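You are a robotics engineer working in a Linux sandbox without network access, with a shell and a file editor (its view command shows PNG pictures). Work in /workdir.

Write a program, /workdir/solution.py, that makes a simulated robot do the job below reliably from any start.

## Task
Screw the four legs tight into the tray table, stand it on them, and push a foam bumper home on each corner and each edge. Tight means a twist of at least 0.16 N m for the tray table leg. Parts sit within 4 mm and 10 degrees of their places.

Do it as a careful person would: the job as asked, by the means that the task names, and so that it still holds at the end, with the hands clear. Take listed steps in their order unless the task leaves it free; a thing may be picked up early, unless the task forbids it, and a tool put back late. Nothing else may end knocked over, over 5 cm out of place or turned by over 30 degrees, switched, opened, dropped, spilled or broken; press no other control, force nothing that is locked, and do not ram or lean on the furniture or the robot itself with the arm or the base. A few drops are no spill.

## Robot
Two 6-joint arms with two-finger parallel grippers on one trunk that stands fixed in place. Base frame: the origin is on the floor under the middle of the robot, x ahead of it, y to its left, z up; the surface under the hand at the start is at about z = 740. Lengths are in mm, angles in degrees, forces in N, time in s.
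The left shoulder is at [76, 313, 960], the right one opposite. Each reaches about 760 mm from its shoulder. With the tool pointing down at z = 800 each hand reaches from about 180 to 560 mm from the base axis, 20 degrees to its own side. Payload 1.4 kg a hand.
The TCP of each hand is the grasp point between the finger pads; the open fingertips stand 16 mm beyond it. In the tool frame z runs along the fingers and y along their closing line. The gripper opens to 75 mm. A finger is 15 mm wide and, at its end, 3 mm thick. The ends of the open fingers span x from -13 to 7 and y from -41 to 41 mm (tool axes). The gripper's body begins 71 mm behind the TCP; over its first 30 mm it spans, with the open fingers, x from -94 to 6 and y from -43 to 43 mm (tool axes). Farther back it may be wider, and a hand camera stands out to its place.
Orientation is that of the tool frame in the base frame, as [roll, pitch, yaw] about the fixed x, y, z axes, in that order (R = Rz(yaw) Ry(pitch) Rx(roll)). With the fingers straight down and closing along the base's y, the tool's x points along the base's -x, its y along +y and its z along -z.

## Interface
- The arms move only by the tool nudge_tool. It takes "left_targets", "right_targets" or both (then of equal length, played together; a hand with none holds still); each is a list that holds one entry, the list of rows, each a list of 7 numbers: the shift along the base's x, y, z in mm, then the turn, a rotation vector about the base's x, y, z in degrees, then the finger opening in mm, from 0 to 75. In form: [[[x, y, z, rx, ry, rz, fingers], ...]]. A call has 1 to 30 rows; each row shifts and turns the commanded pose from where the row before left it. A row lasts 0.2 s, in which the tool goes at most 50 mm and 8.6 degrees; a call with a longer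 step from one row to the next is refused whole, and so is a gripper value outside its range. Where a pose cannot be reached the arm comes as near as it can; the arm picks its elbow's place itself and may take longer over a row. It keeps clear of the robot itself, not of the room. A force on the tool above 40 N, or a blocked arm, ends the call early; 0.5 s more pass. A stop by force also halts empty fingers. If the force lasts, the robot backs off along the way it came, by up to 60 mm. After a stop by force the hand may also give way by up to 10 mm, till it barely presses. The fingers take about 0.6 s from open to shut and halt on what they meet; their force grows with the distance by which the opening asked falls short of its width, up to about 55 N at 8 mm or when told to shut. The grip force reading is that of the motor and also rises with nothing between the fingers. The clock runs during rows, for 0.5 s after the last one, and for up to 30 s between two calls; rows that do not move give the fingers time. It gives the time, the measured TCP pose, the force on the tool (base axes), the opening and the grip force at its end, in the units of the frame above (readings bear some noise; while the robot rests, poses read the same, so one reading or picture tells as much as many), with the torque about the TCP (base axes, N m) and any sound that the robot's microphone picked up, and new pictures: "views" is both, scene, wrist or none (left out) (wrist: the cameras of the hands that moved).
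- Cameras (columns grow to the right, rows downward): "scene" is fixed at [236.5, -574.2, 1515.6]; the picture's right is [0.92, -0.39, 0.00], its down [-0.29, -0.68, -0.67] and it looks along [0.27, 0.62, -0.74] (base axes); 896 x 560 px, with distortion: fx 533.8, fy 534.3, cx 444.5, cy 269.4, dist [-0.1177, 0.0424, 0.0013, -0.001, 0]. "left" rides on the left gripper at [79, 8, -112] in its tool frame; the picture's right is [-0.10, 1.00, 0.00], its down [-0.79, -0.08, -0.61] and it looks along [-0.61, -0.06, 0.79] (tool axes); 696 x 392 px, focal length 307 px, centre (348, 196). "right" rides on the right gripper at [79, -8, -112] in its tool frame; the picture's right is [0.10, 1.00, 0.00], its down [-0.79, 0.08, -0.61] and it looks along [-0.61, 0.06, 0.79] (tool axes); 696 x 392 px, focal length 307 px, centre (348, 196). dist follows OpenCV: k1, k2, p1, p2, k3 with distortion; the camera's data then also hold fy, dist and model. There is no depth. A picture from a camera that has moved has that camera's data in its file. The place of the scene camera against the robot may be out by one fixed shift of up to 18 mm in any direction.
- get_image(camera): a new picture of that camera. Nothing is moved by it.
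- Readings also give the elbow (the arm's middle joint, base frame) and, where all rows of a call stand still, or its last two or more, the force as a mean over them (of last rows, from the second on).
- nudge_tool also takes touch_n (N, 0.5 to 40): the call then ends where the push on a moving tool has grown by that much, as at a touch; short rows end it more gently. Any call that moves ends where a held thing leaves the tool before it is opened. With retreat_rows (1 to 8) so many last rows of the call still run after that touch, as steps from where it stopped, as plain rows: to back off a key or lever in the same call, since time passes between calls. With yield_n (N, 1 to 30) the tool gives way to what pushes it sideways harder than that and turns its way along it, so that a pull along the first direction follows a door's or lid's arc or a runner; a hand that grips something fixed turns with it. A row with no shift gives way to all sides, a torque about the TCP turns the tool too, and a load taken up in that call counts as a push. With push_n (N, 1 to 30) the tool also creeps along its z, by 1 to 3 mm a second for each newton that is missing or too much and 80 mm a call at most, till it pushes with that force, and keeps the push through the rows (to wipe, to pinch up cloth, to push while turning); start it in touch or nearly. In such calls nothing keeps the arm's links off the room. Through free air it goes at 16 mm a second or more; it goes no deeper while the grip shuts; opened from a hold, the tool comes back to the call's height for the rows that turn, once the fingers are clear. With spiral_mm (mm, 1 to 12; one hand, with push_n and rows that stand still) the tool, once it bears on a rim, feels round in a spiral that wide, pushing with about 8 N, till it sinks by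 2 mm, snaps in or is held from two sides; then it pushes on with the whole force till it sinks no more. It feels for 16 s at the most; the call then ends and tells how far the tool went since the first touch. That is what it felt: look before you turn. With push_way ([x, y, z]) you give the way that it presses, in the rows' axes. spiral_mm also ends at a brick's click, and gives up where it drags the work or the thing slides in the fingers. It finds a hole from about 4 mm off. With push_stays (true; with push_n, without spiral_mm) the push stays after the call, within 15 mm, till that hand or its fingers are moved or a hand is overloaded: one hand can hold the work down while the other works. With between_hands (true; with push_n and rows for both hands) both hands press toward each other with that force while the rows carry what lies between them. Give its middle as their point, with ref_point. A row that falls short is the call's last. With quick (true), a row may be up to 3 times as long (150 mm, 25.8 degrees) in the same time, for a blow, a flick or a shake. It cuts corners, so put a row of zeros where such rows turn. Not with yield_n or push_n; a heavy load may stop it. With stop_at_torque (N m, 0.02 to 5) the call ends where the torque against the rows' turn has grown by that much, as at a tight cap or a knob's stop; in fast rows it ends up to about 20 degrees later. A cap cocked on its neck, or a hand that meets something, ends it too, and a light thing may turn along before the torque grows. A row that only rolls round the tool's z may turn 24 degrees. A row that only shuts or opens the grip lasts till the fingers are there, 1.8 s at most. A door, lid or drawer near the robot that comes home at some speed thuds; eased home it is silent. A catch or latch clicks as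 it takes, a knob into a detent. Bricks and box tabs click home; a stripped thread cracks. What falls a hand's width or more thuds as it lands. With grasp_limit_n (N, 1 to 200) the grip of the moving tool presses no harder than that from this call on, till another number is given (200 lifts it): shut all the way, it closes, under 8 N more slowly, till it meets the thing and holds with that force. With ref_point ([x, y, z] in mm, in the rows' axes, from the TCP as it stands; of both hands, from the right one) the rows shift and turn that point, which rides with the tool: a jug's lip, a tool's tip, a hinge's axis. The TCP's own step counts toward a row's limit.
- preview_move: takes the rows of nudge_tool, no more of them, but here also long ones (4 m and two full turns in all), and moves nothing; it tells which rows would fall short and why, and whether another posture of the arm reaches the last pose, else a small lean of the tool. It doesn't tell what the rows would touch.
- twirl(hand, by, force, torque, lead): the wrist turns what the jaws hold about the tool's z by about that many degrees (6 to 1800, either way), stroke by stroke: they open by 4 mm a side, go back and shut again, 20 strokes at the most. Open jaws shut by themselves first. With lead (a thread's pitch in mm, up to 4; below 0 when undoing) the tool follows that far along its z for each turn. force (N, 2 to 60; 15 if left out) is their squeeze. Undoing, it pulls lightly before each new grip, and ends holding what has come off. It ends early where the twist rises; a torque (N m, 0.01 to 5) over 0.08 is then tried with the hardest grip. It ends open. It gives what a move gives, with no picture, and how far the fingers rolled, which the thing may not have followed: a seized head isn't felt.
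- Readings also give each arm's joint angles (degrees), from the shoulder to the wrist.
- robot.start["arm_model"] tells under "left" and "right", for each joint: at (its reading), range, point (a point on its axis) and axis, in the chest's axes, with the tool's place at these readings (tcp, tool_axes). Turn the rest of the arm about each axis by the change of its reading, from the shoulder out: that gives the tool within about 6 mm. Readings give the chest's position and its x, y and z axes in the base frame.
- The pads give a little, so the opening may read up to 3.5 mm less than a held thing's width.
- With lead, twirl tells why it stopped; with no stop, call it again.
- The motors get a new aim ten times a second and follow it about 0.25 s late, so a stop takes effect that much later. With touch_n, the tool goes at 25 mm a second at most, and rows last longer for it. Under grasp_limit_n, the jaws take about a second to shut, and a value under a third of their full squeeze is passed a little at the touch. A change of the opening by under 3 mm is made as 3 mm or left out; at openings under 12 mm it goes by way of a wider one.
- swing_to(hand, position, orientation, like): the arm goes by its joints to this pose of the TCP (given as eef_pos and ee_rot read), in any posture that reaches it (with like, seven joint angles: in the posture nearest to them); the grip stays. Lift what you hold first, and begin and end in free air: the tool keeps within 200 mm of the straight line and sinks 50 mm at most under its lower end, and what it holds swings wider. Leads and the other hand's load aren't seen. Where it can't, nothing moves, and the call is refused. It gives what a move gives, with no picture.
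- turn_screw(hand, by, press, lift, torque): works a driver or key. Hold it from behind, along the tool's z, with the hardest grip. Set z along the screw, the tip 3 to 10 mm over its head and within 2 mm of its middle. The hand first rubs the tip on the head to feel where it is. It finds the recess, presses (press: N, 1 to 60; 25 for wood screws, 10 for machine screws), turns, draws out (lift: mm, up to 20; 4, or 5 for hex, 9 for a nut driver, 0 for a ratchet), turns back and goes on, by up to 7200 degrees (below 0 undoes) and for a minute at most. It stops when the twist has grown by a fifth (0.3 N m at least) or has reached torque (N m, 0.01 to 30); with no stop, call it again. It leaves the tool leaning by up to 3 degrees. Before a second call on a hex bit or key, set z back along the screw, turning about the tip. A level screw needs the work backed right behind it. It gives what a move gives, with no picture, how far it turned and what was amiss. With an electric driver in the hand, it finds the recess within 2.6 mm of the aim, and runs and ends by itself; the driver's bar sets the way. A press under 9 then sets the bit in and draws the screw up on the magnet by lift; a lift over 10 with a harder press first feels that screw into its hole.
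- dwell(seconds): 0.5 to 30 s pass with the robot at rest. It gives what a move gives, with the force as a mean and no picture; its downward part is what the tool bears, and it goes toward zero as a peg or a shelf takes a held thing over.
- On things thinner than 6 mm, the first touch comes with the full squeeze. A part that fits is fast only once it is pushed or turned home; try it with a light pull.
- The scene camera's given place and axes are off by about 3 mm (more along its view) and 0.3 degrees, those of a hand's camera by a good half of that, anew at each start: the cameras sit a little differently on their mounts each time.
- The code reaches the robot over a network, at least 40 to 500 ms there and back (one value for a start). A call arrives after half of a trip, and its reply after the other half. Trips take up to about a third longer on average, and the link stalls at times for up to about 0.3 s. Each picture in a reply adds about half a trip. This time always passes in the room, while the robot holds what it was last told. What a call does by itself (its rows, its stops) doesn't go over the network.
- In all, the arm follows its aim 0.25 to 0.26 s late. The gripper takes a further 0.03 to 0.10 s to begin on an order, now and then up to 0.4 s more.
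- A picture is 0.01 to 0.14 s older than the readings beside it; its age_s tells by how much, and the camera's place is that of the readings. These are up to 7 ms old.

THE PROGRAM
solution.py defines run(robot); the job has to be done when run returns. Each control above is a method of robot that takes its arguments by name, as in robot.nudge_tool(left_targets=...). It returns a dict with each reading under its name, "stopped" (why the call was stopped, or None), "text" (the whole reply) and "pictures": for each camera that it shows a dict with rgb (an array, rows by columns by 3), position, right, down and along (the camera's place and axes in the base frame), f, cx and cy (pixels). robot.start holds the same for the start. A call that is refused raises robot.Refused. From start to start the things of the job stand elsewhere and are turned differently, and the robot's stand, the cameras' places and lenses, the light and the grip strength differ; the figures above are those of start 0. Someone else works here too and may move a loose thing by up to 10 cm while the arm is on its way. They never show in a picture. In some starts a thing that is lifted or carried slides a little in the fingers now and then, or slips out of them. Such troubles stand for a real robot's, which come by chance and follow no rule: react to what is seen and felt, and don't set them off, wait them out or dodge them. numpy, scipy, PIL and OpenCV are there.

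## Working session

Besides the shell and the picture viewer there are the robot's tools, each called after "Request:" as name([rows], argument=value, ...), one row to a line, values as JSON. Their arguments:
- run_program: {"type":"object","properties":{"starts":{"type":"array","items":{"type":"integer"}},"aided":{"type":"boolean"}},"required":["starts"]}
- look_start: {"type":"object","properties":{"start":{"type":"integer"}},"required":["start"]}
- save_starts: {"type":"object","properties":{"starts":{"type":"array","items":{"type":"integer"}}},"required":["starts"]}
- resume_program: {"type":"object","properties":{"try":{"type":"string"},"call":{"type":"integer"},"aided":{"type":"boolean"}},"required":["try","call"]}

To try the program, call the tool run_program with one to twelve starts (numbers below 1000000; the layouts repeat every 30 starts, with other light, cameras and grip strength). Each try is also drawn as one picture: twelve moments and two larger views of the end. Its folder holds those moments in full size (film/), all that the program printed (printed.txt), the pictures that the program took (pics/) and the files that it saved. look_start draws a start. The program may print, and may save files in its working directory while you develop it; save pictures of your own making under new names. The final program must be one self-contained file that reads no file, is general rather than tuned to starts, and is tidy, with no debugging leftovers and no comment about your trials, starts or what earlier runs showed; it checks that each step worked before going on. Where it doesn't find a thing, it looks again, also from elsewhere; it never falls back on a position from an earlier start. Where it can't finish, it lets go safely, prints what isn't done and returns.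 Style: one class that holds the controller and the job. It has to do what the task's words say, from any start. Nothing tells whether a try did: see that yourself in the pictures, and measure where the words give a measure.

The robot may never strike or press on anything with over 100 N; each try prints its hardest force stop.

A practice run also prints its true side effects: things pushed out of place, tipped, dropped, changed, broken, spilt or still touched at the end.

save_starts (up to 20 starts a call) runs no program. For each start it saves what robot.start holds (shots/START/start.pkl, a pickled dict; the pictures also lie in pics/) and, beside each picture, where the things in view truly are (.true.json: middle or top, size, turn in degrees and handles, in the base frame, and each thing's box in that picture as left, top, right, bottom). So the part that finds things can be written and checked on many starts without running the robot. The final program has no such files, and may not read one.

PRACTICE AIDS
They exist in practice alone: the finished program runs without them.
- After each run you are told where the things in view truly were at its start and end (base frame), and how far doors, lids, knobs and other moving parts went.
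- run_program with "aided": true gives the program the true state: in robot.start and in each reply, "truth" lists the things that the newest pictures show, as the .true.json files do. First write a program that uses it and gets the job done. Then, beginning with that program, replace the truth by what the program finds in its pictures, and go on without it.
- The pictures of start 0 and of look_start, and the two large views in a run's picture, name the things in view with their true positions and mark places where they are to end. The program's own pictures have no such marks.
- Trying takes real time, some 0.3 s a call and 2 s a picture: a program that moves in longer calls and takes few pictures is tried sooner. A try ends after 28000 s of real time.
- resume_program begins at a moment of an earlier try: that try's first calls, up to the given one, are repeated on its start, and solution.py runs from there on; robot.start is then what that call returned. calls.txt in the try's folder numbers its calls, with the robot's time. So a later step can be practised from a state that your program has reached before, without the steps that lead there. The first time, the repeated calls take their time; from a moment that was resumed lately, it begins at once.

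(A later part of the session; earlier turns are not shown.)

```bash
cd /workdir; cat src/b_pictures.py src/c_clearance.py
```

```text
# ------------------------------------------------------------------------------------- pictures

# What the right camera sees of its own gripper, shut and open; the left one sees the mirror image.
GRIPPER_OUTLINES = (
    ([[347, 154], [352, 154], [352, 180], [350, 300], [472, 305], [480, 320], [492, 348],
      [480, 392], [275, 392], [258, 320], [272, 266], [334, 187]],
     [[263, 147], [270, 149], [270, 176], [252, 293], [335, 299], [341, 310], [340, 338],
      [330, 392], [160, 388], [102, 310], [143, 251], [237, 179]]),
    ([[347, 154], [348, 180], [348, 340], [400, 381], [435, 298], [427, 273], [365, 189], [352, 154]],
     [[427, 161], [422, 180], [423, 340], [496, 383], [566, 305], [548, 280], [458, 198], [432, 161]]),
    ([[182, 329], [484, 344], [499, 392], [165, 392], [167, 367]],) * 2)


# For the colour that is expected (rows) and the colour that is seen (columns): whether an outline
# can be told between them, and how much it speaks for a thing being there.
BORDERS = np.array([[0, 0, 0, 0, 0, 0, 0],
                    [1, 0, 0, 0, 0, 0, 0],
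                    [1, 1, 0, 1, 1, 1, 0],
                    [1, 1, 1, 0, 1, 1, 0],
                    [1, 1, 1, 1, 0, 1, 0],
                    [1, 1, 1, 1, 1, 0, 0]], bool)
WORTH = np.array([[0, 0, 0, 0, 0, 0, 0],
                  [-1.5, 1, 0.3, 0.3, 0.3, 0, 0],
                  [-1.5, -1.5, 1, -1.5, -0.3, -0.3, 0],
                  [-1.5, -1.5, 0, 1, 0.3, 0, 0],
                  [-1.5, -1.5, -0.3, -0.6, 1, -0.2, 0],
                  [-1.5, -1.5, -0.3, -1.5, -0.2, 1, 0]])


def chroma(rgb):
    """The logarithms of red and of blue over green, and the brightness."""
    smooth = cv2.GaussianBlur(rgb.astype(np.float32), (0, 0), 1.0) + 4
    return np.log(smooth[..., ::2] / smooth[..., 1:2]), smooth[..., 1]


def board_colour(rgb):
    """The chroma and brightness of the work board: the bluest of the large areas in view."""
    tint, green = chroma(rgb)
    counts = np.histogram2d(*tint[green > 30].T, bins=120, range=((-0.6, 0.6),) * 2)[0]
    counts = ndimage.gaussian_filter(counts, 1.2)
    tops = (counts == ndimage.maximum_filter(counts, 5)) & (counts > 0.05 * counts.max())
    peaks = np.argwhere(tops) * 0.01 - 0.595
    peak = peaks[np.argmax(2 * peaks[:, 1] - peaks[:, 0])]
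    return peak, np.median(green[length(tint - peak) < 0.04])


def classify(rgb, reference):
    tint, green = chroma(rgb)
    red, blue = np.moveaxis(tint - reference[0], -1, 0)
    colours = np.full(red.shape, PLAIN, np.uint8)
    colours[(green < 0.9 * reference[1]) & (blue > -0.2)] = DARK
    colours[(blue - red > -0.1) & (red < 0.05) & (red > -0.12)] = BLUE
    colours[(red < -0.15) & (blue < -0.08)] = FOAM
    wooden = (red - blue > 0.62) & (red > 0.11)
    colours[wooden] = WOOD
    colours[wooden & (red > 0.357) & (red > 0.15 - 0.33 * blue)] = LEG_WOOD
    return colours


def gripper_mask(hand, width, size):
    mask = np.zeros(size, np.uint8)
    for shut, wide in GRIPPER_OUTLINES:
        outline = np.array(shut) + np.subtract(wide, shut) * width / 75
        if hand == "left":
            outline[:, 0] = size[1] - 1 - outline[:, 0]
        cv2.fillPoly(mask, [outline.round().astype(np.int32)], 1)
    return cv2.dilate(mask, np.ones((13, 13), np.uint8)) > 0


def project(view, camera, points):
    local = carry(inverse(camera), points)
    return view.focal * local[..., :2] / np.maximum(local[..., 2:], 1) + view.centre


def rays(view, camera, pixels):
    return np.c_[(pixels - view.centre) / view.focal, np.ones(len(pixels))] @ camera[:3, :3].T


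def sample(image, pixels, smooth=True, border=0):
    """The image's values at any array of pixel positions."""
    flat = np.clip(pixels, -9, 9999).reshape(-1, 2).astype(np.float32)
    padded = np.concatenate([flat, np.zeros((-len(flat) % 1024 + 1024, 2), np.float32)])
    values = cv2.remap(image, padded.reshape(-1, 1024, 2), None,
                       cv2.INTER_LINEAR if smooth else cv2.INTER_NEAREST, borderValue=border)
    return values.reshape(len(padded), -1)[:len(flat)].reshape(pixels.shape[:-1] + image.shape[2:])


def colours_at(view, pixels):
    return sample(view.colours, pixels, smooth=False, border=HIDDEN)


def find_edges(view, pixels, normals, colours, beyond, reach):
    """How far along each normal its colour really ends, and whether such an end was found."""
    span = int(reach.max()) + 4
    steps = np.arange(-span, span + 1.0)
    seen = colours_at(view, pixels[:, None] + normals[:, None] * steps[:, None])
    any_wood = np.isin(colours, (WOOD, LEG_WOOD)) & ~np.isin(beyond, (WOOD, LEG_WOOD))
    seen = np.where(any_wood[:, None] & np.isin(seen, (WOOD, LEG_WOOD)), colours[:, None], seen)
    inside = (seen == colours[:, None]).astype(float)
    outside = BORDERS[colours[:, None], seen]
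    end = len(steps) - 4
    score = sum(inside[:, 4 - k:end - k] + outside[:, 4 + k:end + k] for k in (1, 2, 3)) / 6
    away = np.abs(steps[4:-4]) / reach[:, None]
    score[away > 1] = 0
    best = np.argmax(score - 0.15 * away, 1)
    found = score[np.arange(len(best)), best] > 0.8
    distance = steps[4:-4][best]
    for _ in range(2):
        across = distance[:, None] + np.arange(-3, 3.1, 0.5)
        shades = sample(view.shades, pixels[:, None] + normals[:, None] * across[..., None])
        beyond = shades[:, -2:].mean(1, keepdims=True)
        contrast = shades[:, :2].mean(1, keepdims=True) - beyond
        share = ((shades - beyond) * contrast).sum(2) / ((contrast ** 2).sum(2) + 1e-6)
        distance = distance + np.clip(share, 0, 1)[:, 2:-2].sum(1) / 2 - 2.25
    return distance + EDGE_BIAS[colours], found


def is_murky(view, pixels, normals, colours, beyond):
    """Where an edge may be there and yet not show: in deep shade, or between two woods."""
    inside, outside = (colours_at(view, pixels + side * normals) for side in (-3, 3))
    is_wood = [np.isin(colour, (WOOD, LEG_WOOD)) for colour in (colours, inside, beyond, outside)]
    could_be = (inside == colours) | (inside == DARK) | is_wood[0] & is_wood[1]
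    return could_be & ((outside == DARK) | is_wood[0] & is_wood[2] & is_wood[3])


def entry_depth(piece, origin, directions):
    """How far along each ray it enters a convex piece; infinite where it misses."""
    depth = np.full(len(directions), np.inf)
    near = length(np.cross(unit(directions), piece.middle - origin)) < piece.radius
    if near.any():
        slope = directions[near] @ piece.planes[:, :3].T + 1e-12
        meets = -(piece.planes[:, :3] @ origin + piece.planes[:, 3]) / slope
        enter = np.where(slope < 0, meets, 0).max(1)
        depth[near] = np.where(enter < np.where(slope > 0, meets, np.inf).min(1), enter, np.inf)
    return depth


def silhouette(view, camera, shape, pose):
    """The points of a thing's outline: local place, image normal, colour, length in pixels."""
    samples, eye = shape.samples, inverse(pose) @ camera
    sight = eye[:3, 3] - samples[:, 0]
    facing = np.einsum("nkj,nj->nk", samples[:, 2:4], sight) > 0
    keep = (facing[:, 0] != facing[:, 1]) & (sight @ eye[:3, 2] < -25)
    points, along, outward = samples[keep, 0], samples[keep, 1], samples[keep, 4]
    colours = shape.colours[keep]
    pixels = project(view, eye, points)
    tangent = (project(view, eye, points + 0.01 * along) - pixels) * 100
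    normals = unit(tangent[:, ::-1] * [1, -1])
    normals *= np.sign(((project(view, eye, points + 0.01 * outward) - pixels) * normals).sum(1))[:, None]
    keep = ((colours_at(view, pixels + 3 * normals) != HIDDEN)
            & (colours_at(view, pixels - 3 * normals) != HIDDEN))
    return points[keep], normals[keep], colours[keep], np.minimum(length(tangent[keep]), 8)


def agreement(normals, spans, matched):
    """An outline's length in pixels, its matched share, and that share in the worst direction."""
    angle = np.arange(8) * np.pi / 8
    weights = spans[:, None] * (normals @ [np.cos(angle), np.sin(angle)]) ** 2
    return SimpleNamespace(pixels=spans.sum(), share=spans @ matched / spans.sum(),
                           worst=((matched @ weights + 6) / (weights.sum(0) + 6)).min())


def seeds(views, kind, height):
    """Spots over the desk where the views show a kind's main colour."""
    if kind.spacing > 24:
        spots = np.stack(grid(np.arange(280, 1000, 20), np.arange(-300, 400, 20)), -1)
        return np.c_[spots, np.full(len(spots), height)]
    cells = [np.zeros((0, 2))]
    for view in views:
        solid_colour = ndimage.binary_erosion(view.colours == kind.colours[0], iterations=2)
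        pixels = np.argwhere(solid_colour[::3, ::3])[:, ::-1] * 3.0
        directions, origin = rays(view, view.camera, pixels), view.camera[:3, 3]
        directions = directions[directions[:, 2] < -0.1]
        spots = (origin + directions * (height - origin[2]) / directions[:, 2:])[:, :2]
        cells.append(np.round(spots[(np.abs(spots - [560, 50]) < [440, 720]).all(1)] / kind.spacing))
    spots = np.unique(np.concatenate(cells), axis=0) * kind.spacing
    return np.c_[spots, np.full(len(spots), height)]


def match(views, kind, poses, strictness=1.0, every=1):
    """For each pose, how much the views speak for a thing of this kind there, and how much shows."""
    points, expected = carry(poses, kind.probes[:len(kind.probes) // every]), kind.probe_colours
    table = np.where(WORTH < 0, WORTH * strictness, WORTH).astype(np.float32)
    worth = count = 0
    for view in views:
        local = carry(inverse(view.camera), points.reshape(-1, 3)).reshape(points.shape).astype(np.float32)
        pixels = view.focal * local[..., :2] / np.maximum(local[..., 2:], 1) + view.centre.astype(np.float32)
        seen = colours_at(view, pixels)
        seen[(sample(view.depths, pixels / 4 - 0.375, smooth=False) < local[..., 2] - 8)
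             | (local[..., 2] < 20)] = HIDDEN
        worth = worth + table[expected[:seen.shape[-1]], seen].mean(-1)
        count = count + (seen != HIDDEN).mean(-1)
    return worth, count


def distinct(poses, scores, count, apart, is_round):
    """The indices of the best poses, with those left out that lie near a better one."""
    marks = np.concatenate([poses[:, :3, 3], 40 * poses[:, :3, 2 if is_round else 1]], -1)
    chosen, scores = [], scores.copy()
    while len(chosen) < count and np.isfinite(scores.max()):
        chosen.append(np.argmax(scores))
        scores[np.abs(marks - marks[chosen[-1]]).max(1) < apart] = -np.inf
    return chosen


def best_matches(views, kind, starts, spread, random):
    """Refines the most promising of the starting poses; gives a few of them with their scores."""
    def merit(poses, strictness, every=1):
        worth, shown = match(views, kind, poses, strictness, every)
        return worth / (shown + (1.5 if kind.spacing < 20 else 20))

    poses, is_round = starts, kind is SHAPES["leg"]
    scores = np.concatenate([merit(part, 0.4, 2) for part in np.array_split(starts, len(starts) // 3000 + 1)])
    for share, keep, count, strictness in ((1, 60, 30, 0.5), (1, 30, 50, 0.8), (0.7, 16, 70, 1),
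                                           (0.5, 8, 90, 1), (0.3, 6, 90, 1), (0.15, 4, 90, 1)):
        tries = np.repeat(poses[distinct(poses, scores, keep, 1.5 * kind.spacing, is_round), None], count, 1)
        steps = random.normal(size=tries.shape[:2] + (6,)) * spread * share
        steps[:, 0] = 0
        turns = Rotation.from_rotvec(steps[..., 3:].reshape(-1, 3), degrees=True).as_matrix()
        tries[..., :3, :3] = turns.reshape(-1, count, 3, 3) @ tries[..., :3, :3]
        tries[..., :3, 3] += steps[..., :3]
        scores = merit(tries, strictness)
        poses, scores = tries[np.arange(len(tries)), scores.argmax(1)], scores.max(1)
    chosen = distinct(poses, scores, 3, kind.spacing, is_round)
    poses = poses[[i for i in chosen if scores[i] > 0.7 * scores.max()]]
    worth, shown = match(views, kind, poses)
    return poses, worth / (shown + 0.4)


def slot_shadow(views, pose, half):
    """How much the views speak for an edge bumper's slot being where this pose has it.

    Across a slot the light dips and rises again on the farther lip; across a back it only fades.
    """
    votes, weights = [0], [0.3]
    for view in views:
        eye = carry(inverse(pose), view.camera[None, :3, 3])[0] - [0, FOAM_LIP - 5, 0]
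        across = np.cross(X, unit(eye * [0, 1, 1])) * np.sign(eye[2])
        lip = 11 * abs(across[2])
        offsets = np.r_[np.linspace(lip - 6, 3.5 - lip, 6), -lip - np.arange(3)]
        points = carry(pose, block(np.linspace(-0.85, 0.85, 15) * half, [FOAM_LIP - 5], [0]))[:, None]
        points = points + np.outer(offsets, pose[:3, :3] @ across)
        pixels, depths = project(view, view.camera, points), (points - view.camera[:3, 3]) @ view.camera[:3, 2]
        colours = colours_at(view, pixels)
        seen = ((colours != HIDDEN) & (sample(view.depths, (pixels - 1.5) / 4, smooth=False) > depths - 12)).all(1)
        if seen.sum() > 4 and eye[1] > 0.4 * length(eye[1:]):
            light = np.median(np.log(sample(view.light, pixels[seen]) + 4), 0)
            is_lip = np.isin(colours[seen, 6:], (FOAM, DARK)).mean() > 0.5
            votes.append(np.clip(4 * (light[6:].mean() - light[:6].min()), -1, is_lip))
            weights.append(min(300 / length(eye), 1) ** 3)
    return np.average(votes, weights=weights)


def slot_turned_right(views, pose, half):
    """An edge bumper's outline hardly tells where its slot is, but the shadow does."""
    middle = shift(0, (FOAM_LIP - FOAM_BACK) / 2, 0)
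    poses = pose @ middle @ spin(0, [0, 180, 90, 270]) @ inverse(middle)
    return max(poses, key=lambda turned: slot_shadow(views, turned, half) - 0.3 * abs(turned[2, 1]))
# ------------------------------------------------------------------------------------ clearance

# Spheres as (x, z, radius) in a finger's plane, and as (x, y, z, radius) in the frames of the links.
FINGER_SPHERES = np.array([
    [-2, 14, 1.6], [6, 14, 1.6], [-8, 5, 2], [6, 5, 2], [-13, -3, 2.3], [5.5, -3, 2.3],
    [-19, -12, 2.8], [-7, -12, 2.8], [5, -12, 2.8], [-29, -28, 6], [-13, -28, 6], [2, -28, 6],
    [-42, -50, 11], [-22, -50, 11], [-3, -50, 11], [-64, -64, 11], [-84, -68, 11]])
BODY_SPHERES = np.array([[x, y, -86, 17] for x in (-79, -44, -9) for y in (-28, 0, 28)]
                        + [[-44, 0, -122, 34], [15, 0, -125, 16], [48, 0, -125, 16], [88, 0, -125, 30]])
LINK_SPHERES = {1: np.array([[0, 0, z, 48] for z in (135, 200, 264)]),
                2: np.array([[-60, 0, z, 40] for z in (20, 75, 130, 185, 240)]),
                3: np.array([[0, 0, 37, 38], [-35, 0, 70, 34], [0, 0, 74, 38], [-70, 0, 88, 38]])}
SHOULDER_SPHERES = np.array([[0, 0, 0, 62], [0, 0, 70, 44], [0, 0, 135, 44], [0, 0, 200, 44]])
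ARM_GAP, SPARSE = 38.0, np.r_[0, 7, 12, 15, 17, 24, 29, 32, 34, 36, 40, 42:59]


def hand_spheres(opening):
    """The spheres, as rows of place and radius, that cover a hand; the fingers' come first."""
    x, z, radius = FINGER_SPHERES.T
    return np.concatenate([np.c_[x, side * (opening / 2 + radius), z, radius] for side in (-1, 1)]
                          + [BODY_SPHERES])


def arm_spheres(frames, opening):
    groups = {6: hand_spheres(opening), **LINK_SPHERES}
    return np.concatenate([placed_spheres(frames[..., link, :, :], spheres)
                           for link, spheres in groups.items()], -2)


def placed_spheres(pose, spheres):
    centres = carry(pose, spheres[..., :3])
    return np.concatenate([centres, np.broadcast_to(spheres[..., 3:], centres.shape[:-1] + (1,))], -1)


ROBOT_SOLIDS = [solid((-100, 174), (-440, 440), (780, 860)), solid((-95, -5), (-45, 45), (860, 2000), True)] + [
    solid((10, 110), (y - 50, y + 50), (860, 985), True) for y in (-300, 300)]


def gap_to(part, pose, spheres):
    """The distance of each sphere from a solid of a thing that has this pose."""
    local = np.abs(carry(inverse(pose @ part.frame), spheres[..., :3]))
    excess = local - part.half
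    if part.is_round:
        excess = np.stack([length(local[..., :2]) - part.half[0], excess[..., 2]], -1)
    return length(np.maximum(excess, 0)) + np.minimum(excess.max(-1), 0) - spheres[..., 3]


def between(first, second):
    """The least distance between two sets of spheres."""
    offsets = first[..., :, None, :] - second[..., None, :, :] * [1, 1, 1, -1]
    return (length(offsets[..., :3]) - offsets[..., 3]).min((-1, -2))


def gap_to_self(hand, joints):
    """How far a hand at these readings stays from its own shoulder and from the robot's stand."""
    frames = chain(hand, joints)
    spheres = placed_spheres(frames[..., 6, :, :], np.vstack([BODY_SPHERES, [0, 0, 6, 8]]))
    return np.min([between(spheres, placed_spheres(frames[..., 1, :, :], SHOULDER_SPHERES))]
                  + [gap_to(part, np.eye(4), spheres).min(-1) for part in ROBOT_SOLIDS], 0)


def subdivided(path, step):
    """A path of joint angles with no joint moving by more than step from point to point."""
    counts = np.ceil(np.abs(np.diff(path, axis=0)).max(1) / step + 1e-6).astype(int)
    return np.concatenate([path[:1]] + [np.linspace(a, b, count + 1)[1:]
                                        for a, b, count in zip(path, path[1:], counts)])


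def straight(start, end, count):
    """Poses on the straight way from start, which is left out, to end."""
    twist = difference(end, start)
    return np.array([moved(start, twist * (i + 1) / count) for i in range(count)])


FINGER_TAPER = 28.0
PUSH_OPENING = {"corner bumper": 28.0, "long bumper": 0.0, "short bumper": 0.0}


def tip_height(poses, opening):
    """The height at which the fingers end."""
    spheres = placed_spheres(poses, hand_spheres(opening)[:2 * len(FINGER_SPHERES)])
    return (spheres[..., 2] - spheres[..., 3]).min(-1)


def gap_to_kind(kind, poses, opening):
    """The distance of a hand at these poses from a thing of this kind that lies at the origin."""
    spheres = placed_spheres(poses, hand_spheres(opening))
    return np.min([gap_to(part, np.eye(4), spheres) for part in SHAPES[kind].solids], (0, 2))


def bumper_grasps(kind):
    """Grasps across an upright bumper with their costs, and for each the way that brings it onto the rim.

    Tilted, the part of the slot that is farthest from the fingers slides down the rim till its upper
    lip lands on the top, and is then pressed on and lifted, which frees it if it binds.  The held part
    stays out, so that there is room for the inner finger.  An edge bumper's end goes on just short of the corner bumper and then slides
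    up to it.  The ways and their forces are in the frame of the bumper's place.
    """
    is_corner, half = kind == "corner bumper", SHAPES[kind].solids[0].half[0]
    spots = [37] if is_corner else (-45, -25, -5) if half > 100 else (-45, -33)
    along, lean, roll = grid(spots, np.arange(-60, 61, 7.5), (0, 180))
    grasps = shift(along, 4, 0) @ pointing_down(0, lean) @ spin(2, roll)
    grasps = grasps @ shift(0, 0, (tip_height(grasps, FOAM_OPENING) + 10) / np.cos(lean * RAD))
    # Each step: along, out, up, tilt, share of the yaw; then the forces along, inward and down.
    if is_corner:
        mirror, lip, yaw = np.eye(4)[[1, 0, 2, 3]], shift(40, FOAM_LIP, TRAY_HALF[2]), 0 * along
        grasps = mirror @ grasps @ np.diag([1, -1, 1, 1])
        steps = [(-29, 34, 40, 9, 0, 0, 0, 0), (-27, 24, 6, 9, 0, 0, 0, 0), (-29, 17, 7, 9, 0, 0, 1.5, 0),
                 (-29, 16, -1, 9, 0, 0, 2, 3.5), (-29, 11, 0, 3, 0, 0, 4, 3), (-29, 2, 0, 0, 0, 0, 5, 1),
                 (-29, 2, 0, -2, 0, 0, 5, -3), (-29, 2, 0, 0, 0, 0, 4, 0)]
    else:
        mirror, lip = np.diag([-1, 1, 1, 1]), shift(half, FOAM_LIP, TRAY_HALF[2])
        yaw = np.arcsin(26 / (half - along - 14)) / RAD
        steps = [(0, 36, 40, 11, 0, 0, 0, 0), (0, 33, 5, 11, 0, 0, 0, 0), (-3, 25, 8, 11, 1, 0, 0, 0),
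                 (-2, 16, 8, 11, 1, 0, 1.8, 0), (-1, 15, -1, 11, 1, 0, 2.2, 3.3), (-1, 11, -1, 3, 1, 0, 3, 2.5),
                 (0, 2, 0, 0, 1, 0, 3.5, 0.5), (0, 2, 0, -4, 1, 0, 4, -3.3), (4, 2, 0, 0, 1, 6, 2.5, -0.5)]
    steps = np.array(steps, float)
    aside, out, up, tilt, askew = steps.T[:5]
    turns = np.outer(yaw, askew)
    ways = (shift(aside - FOAM_WIDTH * np.sin(turns * RAD), -out, up) @ lip @ spin(2, turns) @ spin(0, -tilt)
            @ inverse(lip))
    forces = steps[:, 5:] * [1, 1, -1]
    entries = [SimpleNamespace(poses=flip @ ways[i] @ flip, forces=forces @ flip[:3, :3], lip=(flip @ lip)[:3, 3],
                               grasp=flip @ grasps[i] @ np.diag([1, np.linalg.det(flip), 1, 1]),
                               cost=(lean[i] / 50) ** 2 + (not is_corner) * (half - along[i]) / 100)
               for flip in (np.eye(4), mirror) for i in np.flatnonzero(gap_to_kind(kind, grasps, 38) > 0)]
    return SimpleNamespace(**{key: np.array([vars(entry)[key] for entry in entries]) for key in vars(entries[0])})


def bumper_touches(kind):
    """Poses in which the fingers' edges touch an upright bumper's back, how they overhang it, and their costs."""
    opening = PUSH_OPENING[kind]
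    turn, lean, side, roll = grid([0] if opening else (-25, 0, 25), np.arange(-37.5, 46, 7.5),
                                  np.arange(-24, 25, 8), (0, 180))
    overhang = np.where(roll, 0, FINGER_TAPER) - lean
    poses = pointing_down(heading(INWARD[kind]) + turn, lean, side) @ spin(2, roll)
    tips = np.interp(overhang, (-35, -15), (-5, -10 if opening else -22)) - opening / 2 * np.abs(poses[:, 2, 1])
    poses = shift(0, 0, tips - tip_height(poses, opening)) @ shift(*-70 * INWARD[kind]) @ poses
    for _ in range(12):
        poses = shift(*np.outer(INWARD[kind], gap_to_kind(kind, poses, opening))) @ poses
    costs = (np.maximum(overhang, -10 - overhang).clip(0) / 20) ** 2 + (side / (16 if opening else 30)) ** 2 + (turn / 35) ** 2
    keep = (overhang < 40) & (length(poses[:, :2, 3]) < 32)
    return poses[keep], overhang[keep], costs[keep]


def push_line(kind, lying, endwise):
    """How to push a bumper that lies like this from its place: on which face, which ways, and to where.

    An edge bumper that lies askew is pushed where its lips meet the rim.  If its free end has then
    not cleared the corner bumper, it is pushed endwise.
    """
    inward, half, tip = INWARD[kind], SHAPES[kind].solids[0].half[0], np.sign(lying[1, 0])
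    line = SimpleNamespace(face=np.eye(4), inward=inward, goal=np.eye(4), share=1,
                           sliding=unit(inward - np.minimum(lying[:3, 3], 0) * (inward > 0)))
    if kind != "corner bumper" and abs(lying[1, 0]) > 0.04:
        if endwise:
            return SimpleNamespace(face=shift(tip * (FOAM_BACK - half), -4, 0) @ spin(2, -90 * tip), inward=tip * X,
                                   goal=lying @ shift(5 * tip, 0, 0), share=0.65, sliding=tip * lying[:3, 0])
        line.face = shift(np.clip((-15 - lying[1, 3]) / lying[1, 0], -half / 3, half / 3), 0, 0)
        line.sliding = unit(inward + 0.5 * tip * X)
    return line


def bumper_stops(kind):
    """Poses, from its place, in which a bumper comes to a stop on the rim."""
    if kind == "corner bumper":
        angle = np.array([-20, -10, 0, 10, 20])
        out = 49 * np.sin(angle * RAD)
        ramp = out * np.tan(angle * RAD)
        return shift(np.where(angle < 0, out, ramp), np.where(angle < 0, ramp, -out), 0) @ spin(2, angle)
    first, last = -np.transpose([(0, 0), (0, 9), (9, 0), (0, 20), (20, 0), (9, 9), (0, 32), (32, 0)])
    return shift(0, (first + last) / 2, 0) @ spin(2, (last - first) / (2 * SHAPES[kind].solids[0].half[0] * RAD))


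ENTRIES = {kind: bumper_grasps(kind) for kind in SEATS}
TOUCHES = {kind: bumper_touches(kind) for kind in SEATS}
PUSHES, STEADYING, HOLD_DOWN, COUNTER = (18.0, 23.0, 27.0, 31.0), 11.0, 26.0, 0.5
PATIENCE = 22
WITHDRAWING = shift(0, 0, np.array([0, -45]))
MIRROR = {"left": np.ones(6), "right": np.array([-1, 1, 1, 1, -1, -1.0])}
PARKED = np.array([35, -15, 100, 80, 0, 0.0])
SURVEY = np.array([[-30, 0, 90, 80, 0, 0], [-25, 27, 62, 80, -40, 100], [30, 15, 90, 80, 20, 60],
                   [15, 15, 90, 80, 40, -60], [-15, 30, 75, 80, -40, -100.0]])
```

```bash
cd /workdir; cat src/d_estimate.py; cat /tmp/mk.py
```

```text
class Assembler:
    """The estimate of the scene, the control of the arms, and the job."""

    def __init__(self, robot):
        self.robot = robot
        self.arms, self.things, self.views, self.done = {}, {}, [], set()
        self.pushes, self.firmness, self.snaps = dict.fromkeys(BUMPERS, 0), dict.fromkeys(BUMPERS, 0), 0
        self.searches, self.moves, self.least_left = dict.fromkeys(PARTS, 0), dict.fromkeys(LEGS, 0), np.inf
        self.random = np.random.default_rng(0)
        self.cov = np.diag(np.tile(ERROR_SPREAD, 2) ** 2)
        for i, hand in enumerate(HANDS):
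            start, picture = robot.start, robot.start["pictures"][hand]
            grip, camera = read_pose(start, hand), shift(*picture["position"])
            camera[:3, :3] = Rotation.from_matrix(np.transpose(
                [picture["right"], picture["down"], picture["along"]])).as_matrix()
            joints = from_readings(hand, start[hand + "_joint angles"])
            self.arms[hand] = SimpleNamespace(
                errors=ERROR_MEAN.copy(), block=slice(36 * i, 36 * i + 36),
                lens=inverse(grip) @ camera, reference=board_colour(picture["rgb"]),
                size=picture["rgb"].shape[:2], focal=picture["f"],
                centre=np.array([picture["cx"], picture["cy"]]) - 0.5, joints=joints, lag=np.zeros(6),
                command=joints, aim=joints, load=np.zeros(6), way=np.zeros(6), bias=np.zeros(6),
                friction=IDLE_FRICTION.copy(), lessons=0, rows=0, opening=75.0, width=start[hand + "_grip_width"],
                held=None, placed=None)

    # ------------------------------------------------------------------------------- the estimate

    def joint_error(self, hand, joints, lag):
        errors = self.arms[hand].errors
        return (errors[ZERO] + errors[DRIFT] + errors[SAG] * own_weight(chain(hand, joints))
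                + errors[PLAY] * np.clip(lag / (0.8 * FRICTION), -1, 1) - FLEX * lag)

    def footing(self, hand):
        return shift(*BASE[hand]) @ motion(self.arms[hand].errors[FOOT]) @ shift(*-BASE[hand])

    def frames(self, hand, joints, lag=0.0):
        """Where the links truly are at these readings."""
        return self.footing(hand) @ chain(hand, joints + self.joint_error(hand, joints, lag))

    def joints_for(self, hand, poses, lag=0.0):
        """The readings at which the tool truly has these poses."""
        true = solve(hand, inverse(self.footing(hand)) @ poses)
        return true - self.joint_error(hand, true - self.arms[hand].errors[ZERO], lag)

    def arm_now(self, hand):
        arm = self.arms[hand]
        if arm.placed is None:
            frames = self.frames(hand, arm.joints, arm.lag)
            axes = joint_axes(frames)
            screws = np.c_[np.cross(frames[:6, :3, 3], axes) * RAD, axes].T
            arm.placed = frames, np.hstack([
                screws, screws * own_weight(chain(hand, arm.joints)),
                screws * np.clip(arm.lag / (0.8 * FRICTION), -1, 1), screws,
                adjoint(shift(*BASE[hand])), np.zeros((6, 6))])
        return arm.placed

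    def place(self, name):
        """The pose of a hand or a thing in the base frame."""
        if name is None:
            return np.eye(4)
        if name in HANDS:
            return self.arm_now(name)[0][6]
        return self.place(self.things[name].parent) @ self.things[name].pose

    def drawn(self, name):
        """A thing's pose together with the squeeze that foam gets between the fingers."""
        thing = self.things[name]
        if name not in BUMPERS or thing.parent not in HANDS:
            return self.place(name)
        squeeze = np.clip((self.arms[thing.parent].width + 1) / FOAM_WIDTH, 0.3, 1)
        return self.place(thing.parent) @ np.diag([1, squeeze, 1, 1]) @ thing.pose

    def twist(self, name):
        """How a hand or a thing moves with each number of the filter's state."""
        if name in self.things:
            matrix = self.twist(self.things[name].parent)
            matrix[:, self.things[name].block] += adjoint(self.place(name))
            return matrix
        matrix = np.zeros((6, len(self.cov)))
        if name in HANDS:
            matrix[:, self.arms[name].block] = self.arm_now(name)[1]
        return matrix

    def camera(self, hand):
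        arm = self.arms[hand]
        return self.place(hand) @ arm.lens @ motion(arm.errors[MOUNT])

    def set_joints(self, hand, joints, lag):
        """Takes new readings; the further the arm has moved, the less of its drift is known."""
        arm = self.arms[hand]
        kept = np.exp(-np.abs(joints - arm.joints).max() / 30 - 0.02)
        index = np.arange(len(self.cov))[arm.block][DRIFT]
        self.cov[index] *= kept
        self.cov[:, index] *= kept
        self.cov[index, index] += (1 - kept ** 2) * ERROR_SPREAD[DRIFT] ** 2
        arm.errors[DRIFT] *= kept
        arm.joints, arm.lag, arm.placed = joints, lag, None

    def correct(self, step):
        for arm in self.arms.values():
            arm.errors, arm.placed = arm.errors + step[arm.block], None
        for thing in self.things.values():
            thing.pose = thing.pose @ motion(step[thing.block])

    def observe(self, rows, residuals, spread):
        """A measurement that is linear in the filter's state."""
        noise = np.diag(np.broadcast_to(spread, len(rows)) ** 2)
        gain = self.cov @ rows.T @ np.linalg.inv(rows @ self.cov @ rows.T + noise)
        self.cov = self.cov - gain @ rows @ self.cov
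        self.correct(gain @ residuals)

    def snapshot(self):
        return (self.cov.copy(), {hand: arm.errors.copy() for hand, arm in self.arms.items()},
                {name: SimpleNamespace(**vars(thing)) for name, thing in self.things.items()})

    def restore(self, snapshot):
        self.cov = snapshot[0].copy()
        for hand, arm in self.arms.items():
            arm.errors, arm.placed = snapshot[1][hand].copy(), None
        self.things = {name: SimpleNamespace(**vars(thing)) for name, thing in snapshot[2].items()}

    def put(self, name, pose, spread):
        """Takes a thing to be at this pose, whatever was believed before."""
        if name not in self.things:
            size = len(self.cov)
            self.cov = np.pad(self.cov, (0, 6))
            self.things[name] = SimpleNamespace(kind=name.rstrip(" 1234"), block=slice(size, size + 6), is_clear=True)
        thing = self.things[name]
        thing.pose, thing.parent, thing.seat, thing.lost = pose, None, None, False
        self.cov[thing.block] = self.cov[:, thing.block] = 0
        self.loosen(name, spread)

    def lose(self, name):
        """Gives up the place of a thing; under the desk, its stand-in is in nobody's way."""
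        spot = self.place(name)[:2, 3] if name in self.things else self.place("board")[:2, 3]
        self.put(name, shift(*spot, DESK - 150), np.ones(6))
        self.things[name].lost = True
        self.done.discard(name)

    def loosen(self, name, spread, frame=None):
        """Allows for a thing having moved: along and about the axes of a frame or of the base."""
        pose, index = self.place(name), self.things[name].block
        mixing = adjoint(inverse(pose) @ (shift(*pose[:3, 3]) if frame is None else frame)) * spread
        self.cov[index, index] += mixing @ mixing.T

    def attach(self, name, parent):
        """From now on the thing moves with this hand or thing, or stays where it is."""
        thing, pose = self.things[name], self.place(name)
        change = np.eye(len(self.cov))
        change[thing.block] += adjoint(inverse(pose)) @ (self.twist(thing.parent) - self.twist(parent))
        self.cov = change @ self.cov @ change.T
        thing.pose, thing.parent = inverse(self.place(parent)) @ pose, parent

    def constrain(self, name, parent, frame, twist, spread):
        """The thing lies by this twist, in the frame's axes, from where it is believed to be."""
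        known = np.isfinite(spread)
        rows = adjoint(inverse(frame)) @ (self.twist(name) - self.twist(parent))
        self.observe(rows[known], np.asarray(twist)[known], np.asarray(spread)[known])

    def ground(self, points, but=None):
        """The height of the desk, the board or the flat tray under each point."""
        local = carry(inverse(self.place("board")), points)
        level = np.where((np.abs(local[..., :2]) < BOARD_HALF).all(-1), BOARD_TOP, DESK)
        if "tray" in self.things and but != "tray" and abs(self.place("tray")[2, 2]) > 0.99:
            local, top = carry(inverse(self.place("tray")), points), self.place("tray")[2, 3] + TRAY_HALF[2]
            level = np.where((np.abs(local[..., :2]) < TRAY_HALF[:2] - 2).all(-1)
                             & (points[..., 2] > top - 8), top, level)
        return level

    def lowest(self, name):
        """The point of a thing, with what is fixed to it, that is nearest to the ground; its height."""
        points = np.concatenate([carry(self.place(part), SHAPES[self.things[part].kind].samples[:, 0])
                                 for part in [name] + self.riders(name)])
        heights = points[:, 2] - self.ground(points, name)
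        return points[np.argmin(heights)], heights.min()

    def touches_ground(self, name, spread=0.4):
        point, height = self.lowest(name)
        if abs(height) < 12:
            self.constrain(name, None, shift(*point), -height * np.r_[Z, 0, 0, 0],
                           [np.inf, np.inf, spread, np.inf, np.inf, np.inf])

    def stands_upright(self, name):
        """The thing rests on the ground with its z axis upward or downward."""
        pose = self.place(name)
        self.constrain(name, None, shift(*pose[:3, 3]),
                       np.r_[0, 0, 0, aligning(pose[:3, 2] * np.sign(pose[2, 2]), Z)],
                       [np.inf, np.inf, np.inf, 0.15, 0.15, np.inf])
        self.touches_ground(name, 0.25)

    # ------------------------------------------------------------------------------------ seeing

    def view_of(self, hand, picture):
        arm = self.arms[hand]
        rgb = picture["rgb"].astype(np.float32)
        colours = classify(rgb, arm.reference)
        colours[gripper_mask(hand, arm.width, colours.shape)] = HIDDEN
        shades = np.dstack([rgb[..., 0] - rgb[..., 1], rgb[..., 2] - rgb[..., 1], 0.35 * rgb[..., 1]])
        return SimpleNamespace(hand=hand, joints=arm.joints, lag=arm.lag, colours=colours,
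                               shades=shades, light=rgb[..., 1].copy(), focal=arm.focal, centre=arm.centre,
                               spheres=self.spheres_now(OTHER[hand]))

    def cast(self, view, pixels):
        """What each pixel should show: the thing's name, the colour and the depth."""
        camera = self.camera(view.hand)
        directions = rays(view, camera, pixels)
        depths = np.full(len(pixels), np.inf)
        names, colours = np.full(len(pixels), "", object), np.full(len(pixels), PLAIN)
        for name, thing in self.things.items():
            eye = inverse(self.drawn(name)) @ camera
            local = rays(view, eye, pixels)
            for piece in SHAPES[thing.kind].pieces:
                if piece.planes is not None and self.is_known(name):
                    depth = entry_depth(piece, eye[:3, 3], local)
                    nearer = depth < depths
                    depths[nearer], names[nearer], colours[nearer] = depth[nearer], name, piece.colour
        offsets = view.spheres[:, :3] - camera[:3, 3]
        along = unit(directions) @ offsets.T
        covered = ((length(offsets) ** 2 - along ** 2 < (view.spheres[:, 3] + 6) ** 2) & (along > 0)
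                   & (along < (depths * length(directions))[:, None])).any(1)
        names[covered], colours[covered] = "", HIDDEN
        return names, colours, depths

    def outlines(self, view, names):
        """The parts of the things' outlines that nothing hides and that stand out in colour."""
        camera = self.camera(view.hand)
        whole = {name: silhouette(view, camera, SHAPES[self.things[name].kind], self.drawn(name))
                 for name in names}
        probes = [project(view, camera, carry(self.drawn(name), points))[:, None]
                  + normals[:, None] * np.array([[-1.5], [1.5], [4.0]])
                  for name, (points, normals, _, _) in whole.items()]
        if not probes:
            return {}
        shown, colours, _ = (found.reshape(-1, 3) for found in
                             self.cast(view, np.concatenate(probes).reshape(-1, 2)))
        outlines, first = {}, 0
        for name, parts in whole.items():
            rows, colour = slice(first, first + len(parts[0])), parts[2]
            first = rows.stop
            keep = ((shown[rows, 0] == name) & (colours[rows, 0] == colour)
                    & BORDERS[colour[:, None], colours[rows, 1:]].all(1))
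            if keep.sum() > 2:
                outlines[name] = [part[keep] for part in (*parts, colours[rows, 1])]
        if "tray" in outlines:
            # A side of the slab that lies in shade doesn't look like wood, which then ends at the nearer edge.
            points, beyond, eye = outlines["tray"][0], outlines["tray"][4], inverse(self.place("tray")) @ camera
            shaded = (np.isin(colours_at(view, project(view, eye, points * [1, 1, 0])), (PLAIN, DARK))
                      & (points[:, 2] * eye[2, 3] < 0) & (beyond == BLUE))
            points[shaded, 2] = 4.5 * np.sign(eye[2, 3])
        return outlines

    def fit(self, view, names):
        """Updates the filter with these things' outlines; tells how well each was borne out."""
        arm, total, widest = self.arms[view.hand], np.zeros(len(self.cov)), np.inf
        for share in (1, 0.6, 0.35, 0.2, 0.1, 0, 0):
            if share and widest < 3.5:
                continue
            if widest > 5:
                outlines = self.outlines(view, names)
            camera, camera_twist = self.camera(view.hand), self.twist(view.hand)
            camera_twist[:, arm.block][:, MOUNT] = adjoint(camera)
            information, pull = np.zeros_like(self.cov), np.zeros_like(total)
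            support, widest = {}, 0
            for name, (points, normals, colours, spans, beyond) in outlines.items():
                world = carry(self.drawn(name), points)
                pixels, depth = project(view, camera, world), (world - camera[:3, 3]) @ camera[:3, 2]
                slope = np.c_[view.focal * normals, -((pixels - view.centre) * normals).sum(1)]
                slope = slope @ camera[:3, :3].T / np.maximum(depth, 10)[:, None]
                rows = np.c_[slope, np.cross(world, slope) * RAD]
                relative = self.twist(name) - camera_twist
                spread = np.sqrt(np.abs((rows @ (relative @ self.cov @ relative.T) * rows).sum(1)))
                reach = 2.6 + share * np.minimum(2.5 * spread, 36)
                distance, found = find_edges(view, pixels, normals, colours, beyond, reach)
                weights = (found * spans / (1 + spans.sum() / 400) / 12
                           / (0.12 + ((reach - 2.6) / 3) ** 2) / (1 + (3.5 * distance / reach) ** 2))
                weights *= 0.03 if name == "leaflet" and len(names) > 1 else 1
                information += relative.T @ (rows.T * weights @ rows) @ relative
                pull += relative.T @ (rows.T @ (weights * distance))
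                matched = found & (np.abs(distance) < 1.6)
                unclear = ~matched & is_murky(view, pixels, normals, colours, beyond)
                support[name] = agreement(normals, spans * np.where(unclear, 0.35, 1), matched)
                widest = max(widest, reach.max())
            system = np.eye(len(total)) + self.cov @ information
            step = np.linalg.solve(system, self.cov @ (pull + information @ total)) - total
            self.correct(step)
            total += step
        self.cov = np.linalg.solve(system, self.cov)
        self.cov = (self.cov + self.cov.T) / 2
        return support

    def revisit(self, views, names):
        """Fits things in earlier views."""
        now = {hand: (arm.joints, arm.lag) for hand, arm in self.arms.items()}
        supports = []
        for view in views:
            self.set_joints(view.hand, view.joints, view.lag)
            supports.append(self.fit(view, names))
        for hand in HANDS:
            self.set_joints(hand, *now[hand])
        return supports

    def unexplained(self, view):
        """The view with what known things account for blanked, its camera, and their depths."""
        arm, (rows, columns) = self.arms[view.hand], view.colours.shape
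        now = arm.joints, arm.lag
        arm.joints, arm.lag, arm.placed = view.joints, view.lag, None
        pixels = np.stack(grid(np.arange(1.5, rows, 4), np.arange(1.5, columns, 4))[::-1], -1)
        names, expected, depths = (found.reshape(-1, columns // 4) for found in self.cast(view, pixels))
        camera = self.camera(view.hand)
        (arm.joints, arm.lag), arm.placed = now, None

        def covering(mask):
            return ndimage.binary_dilation(mask).repeat(4, 0).repeat(4, 1)[:rows, :columns]

        colours = view.colours.copy()
        if self.is_known("tray") and self.is_known("leaflet"):
            colours[(colours == WOOD) & ~covering((names == "tray") | (names == "leaflet"))] = LEG_WOOD
        for colour in (FOAM, LEG_WOOD, DARK):
            colours[covering(expected == colour) & (colours == colour)] = HIDDEN
        if "leaflet" not in self.things:
            colours[covering(names == "tray")] = PLAIN
        colours[covering(expected == HIDDEN)] = HIDDEN
        colours[covering(names == "leaflet") & (colours == FOAM)] = PLAIN
        depths = np.where(names == "board", 9999, np.minimum(depths, 9999)).astype(np.float32)
        return SimpleNamespace(colours=colours, depths=depths, camera=camera, light=view.light,
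                               focal=view.focal, centre=view.centre)

    def is_known(self, name):
        thing = self.things.get(name)
        return bool(thing) and not thing.lost and (thing.parent != "tray" or self.is_known("tray"))

    def is_standing(self):
        return self.is_known("tray") and self.place("tray")[2, 2] < -0.98

    def levels(self):
        """The heights on which a loose thing may lie."""
        if self.is_known("tray"):
            return [BOARD_TOP, self.place("tray")[2, 3] + TRAY_HALF[2]]
        return [BOARD_TOP]

    def appearance(self, name):
        """A thing's kind, as it looks with the bumpers that are on it."""
        kind, fitted = SHAPES[name.rstrip(" 1234")], [part for part in self.riders(name) if part in BUMPERS]
        if not fitted:
            return kind
        spheres = self.spheres_of(fitted, name)
        bare = kind.probes[(length(kind.probes[:, None] - spheres[:, :3]) - spheres[:, 3]).min(1) > 3]
        foam = [carry(self.things[part].pose, SHAPES[self.things[part].kind].probes[:8]) for part in fitted]
        probes = np.concatenate([bare, *foam])
        order = self.random.permutation(len(probes))
        return SimpleNamespace(**{**vars(kind), "probes": probes[order],
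                                  "probe_colours": np.where(order < len(bare), WOOD, FOAM)})

    def first_guesses(self, name, kind, views):
        """Groups of poses from which the search for a thing sets out."""
        yaws = {"board": [0], "leaflet": [-30, -15, 0, 15, 30]}.get(name, np.arange(0, 360, 15))
        rests, groups = kind.rests, []
        if name == "tray":
            rests = rests if self.done.issuperset(LEGS) else rests[:1]
        if self.riders(name):
            yaws = heading(self.place(name)[:3, 0]) + np.arange(-60, 61, 12)
        for level in self.levels():
            for rest in rests:
                spots = seeds(views, kind, level + rest[2, 3])
                if level > BOARD_TOP:
                    local = carry(inverse(self.place("tray")), spots)
                    spots = spots[(np.abs(local[:, :2]) < TRAY_HALF[:2]).all(1)]
                turns = spin(2, [0] if name in LEGS and abs(rest[2, 2]) > 0.9 else yaws)
                groups.append((shift(*spots.T)[:, None] @ turns @ shift(0, 0, -rest[2, 3]) @ rest).reshape(-1, 4, 4))
        groups = groups if name == "tray" else [np.concatenate(groups)]
        if name in BUMPERS and self.is_standing():
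            kind = self.things[name].kind
            groups += [self.seat_frame(kind, index) @ bumper_stops(kind) for index in self.free_seats(kind)]
        return [group for group in groups if len(group)]

    def suppose(self, name, pose, spread, views):
        """Takes a thing to be at a pose where the views suggest it, lying as such things can."""
        self.put(name, pose, spread + [1, 1, 0.4, 0.15, 0.15, 0] if name != "board" else (15, 20, 0, 0, 0, 2))
        thing = self.things[name]
        for index in self.free_seats(thing.kind) if name in BUMPERS and self.is_standing() else ():
            lying = self.lying(name, index)
            if abs(lying[2, 3]) < 9 and length(lying[:2, 3]) < 48 and lying[1, 1] > 0.9:
                self.lay_on_rim(name, index, lying)
                return
        if name in EDGES:
            thing.pose, thing.is_clear = slot_turned_right(views, pose, SHAPES[thing.kind].solids[0].half[0]), False
        elif name in LEGS and abs(pose[2, 2]) > 0.9:
            self.stands_upright(name)
        elif name in LEGS:
            self.loosen(name, (0, 0, 8, 0, 0, 0), pose)

    def search(self, name, views):
        """Looks for a thing among what the views show and no known thing accounts for."""
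        kind, parts = self.appearance(name), [name] + self.riders(name)
        if name in self.things:
            self.things[name].lost = True
        blanked = [self.unexplained(view) for view in views]
        spread = np.array([min(kind.spacing / 2, 10)] * 2 + [0, 0, 0, 2 if name == "board" else 6])
        if kind.spacing < 20:
            spread[2:5] = (2.5, 4, 4) if name in LEGS else (1, 1, 1)
        candidates = [candidate for group in self.first_guesses(name, kind, blanked)
                      for candidate in zip(*best_matches(blanked, kind, group, spread, self.random))
                      if candidate[1] > {"board": 0.1, "tray": 0.2}.get(name, 0.4)]
        before, best, most = self.snapshot(), None, 40
        for pose, score in sorted(candidates, key=lambda candidate: -candidate[1])[:7]:
            self.suppose(name, pose, spread, blanked)
            nearest = [views[i] for i in np.argsort([-match([view], kind, pose)[0] for view in blanked])]
            self.revisit(nearest[:3], parts)
            if name in PARTS and self.things[name].parent is None:
                self.touches_ground(name)
            supports = [found for support in self.revisit(nearest, parts) for found in support.values()]
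            evidence = sum(found.pixels * (found.share + found.worst - 0.8) for found in supports)
            self.note(name, score, evidence, supports)
            if evidence > most:
                best, most = self.snapshot(), evidence
            self.restore(before)
        if best:
            self.restore(best)
        return bool(best)

    def note(self, *a):
        pass

    def absorb(self, view):
        """Brings the estimate up to date with a new view, allowing for things that have moved."""
        self.views = [earlier for earlier in self.views[-9:] if earlier is not view] + [view]
        names = [name for name in ["board"] + PARTS if self.is_known(name)]
        before = self.snapshot()
        support = self.fit(view, names)
        doubtful = [name for name, found in support.items()
                    if name != "board" and name not in self.done and found.pixels > 40 and found.worst < 0.45]
        doubtful += ["tray"] * self.is_refuted("tray", support)
        failed = []
        for _ in range(2 if doubtful else 0):
            self.restore(before)
            for name in set(doubtful) - set(failed):
                free = self.things[name].seat is None
                self.loosen(name, (7, 7, 2, 2, 2, 5) if free else (2, 2, 2, 1, 1, 1))
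            second = self.fit(view, [name for name in names if name not in failed])
            support.update(second)
            if failed:
                break
            failed = [name for name in doubtful if name not in second or second[name].worst < 0.55]
            if not failed:
                break
        for name in set(doubtful) - set(failed):
            if self.things[name].parent is None:
                self.touches_ground(name)
        for name in failed:
            is_free = self.things[name].parent is None and all(arm.held != name for arm in self.arms.values())
            self.things[name].lost = is_free and self.is_refuted(name, support)
        return support

    def is_refuted(self, name, support):
        """Whether a view speaks against a thing, with the bumpers on it, being where it is believed."""
        found = [support[part] for part in [name] + self.riders(name)
                 if part in support and (part == name or part in BUMPERS)]
        pixels = sum(part.pixels for part in found)
        least, share = (250, 0.4) if name == "tray" else (80, 0.5)
        return bool(pixels > least and sum(part.pixels * part.share for part in found) < share * pixels)
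exec(open('/workdir/dev/lib.py').read())
for r,n,name in (('7',206,'leg 1'),('7',218,'leg 1'),('19',179,'leg 1'),('19',236,'leg 1'),('0',55,'leg 4'),('17',81,'leg 4'),('0',200,'leg 1')):
    r='056_start'+r; d=with_pics(r,run_of(r)); m=max(k for k in d['marks'] if k<n); a=Dev.__new__(Dev);a.trace=[];a.views=[];_load(a,pickle.loads(d['marks'][m]))
    c=[c for c in d['calls'] if c['n']==n][0]; h=[h for h in HANDS if h in c['pictures']][0]; st=[pickle.loads(st) for k,hh,st in d['trace'] if k==n][0]
    A=st['arms'][h]; a.set_joints(h,A['joints'],A['lag']); a.arms[h].width=A['width']; p=c['pictures'][h];p['rgb']=rgb_of(p); before=a.place(name)
    s=Assembler.absorb(a,a.view_of(h,p)); print(r,n,vars(s[name]),a.things[name].lost,difference(a.place(name),before).round(1))
```

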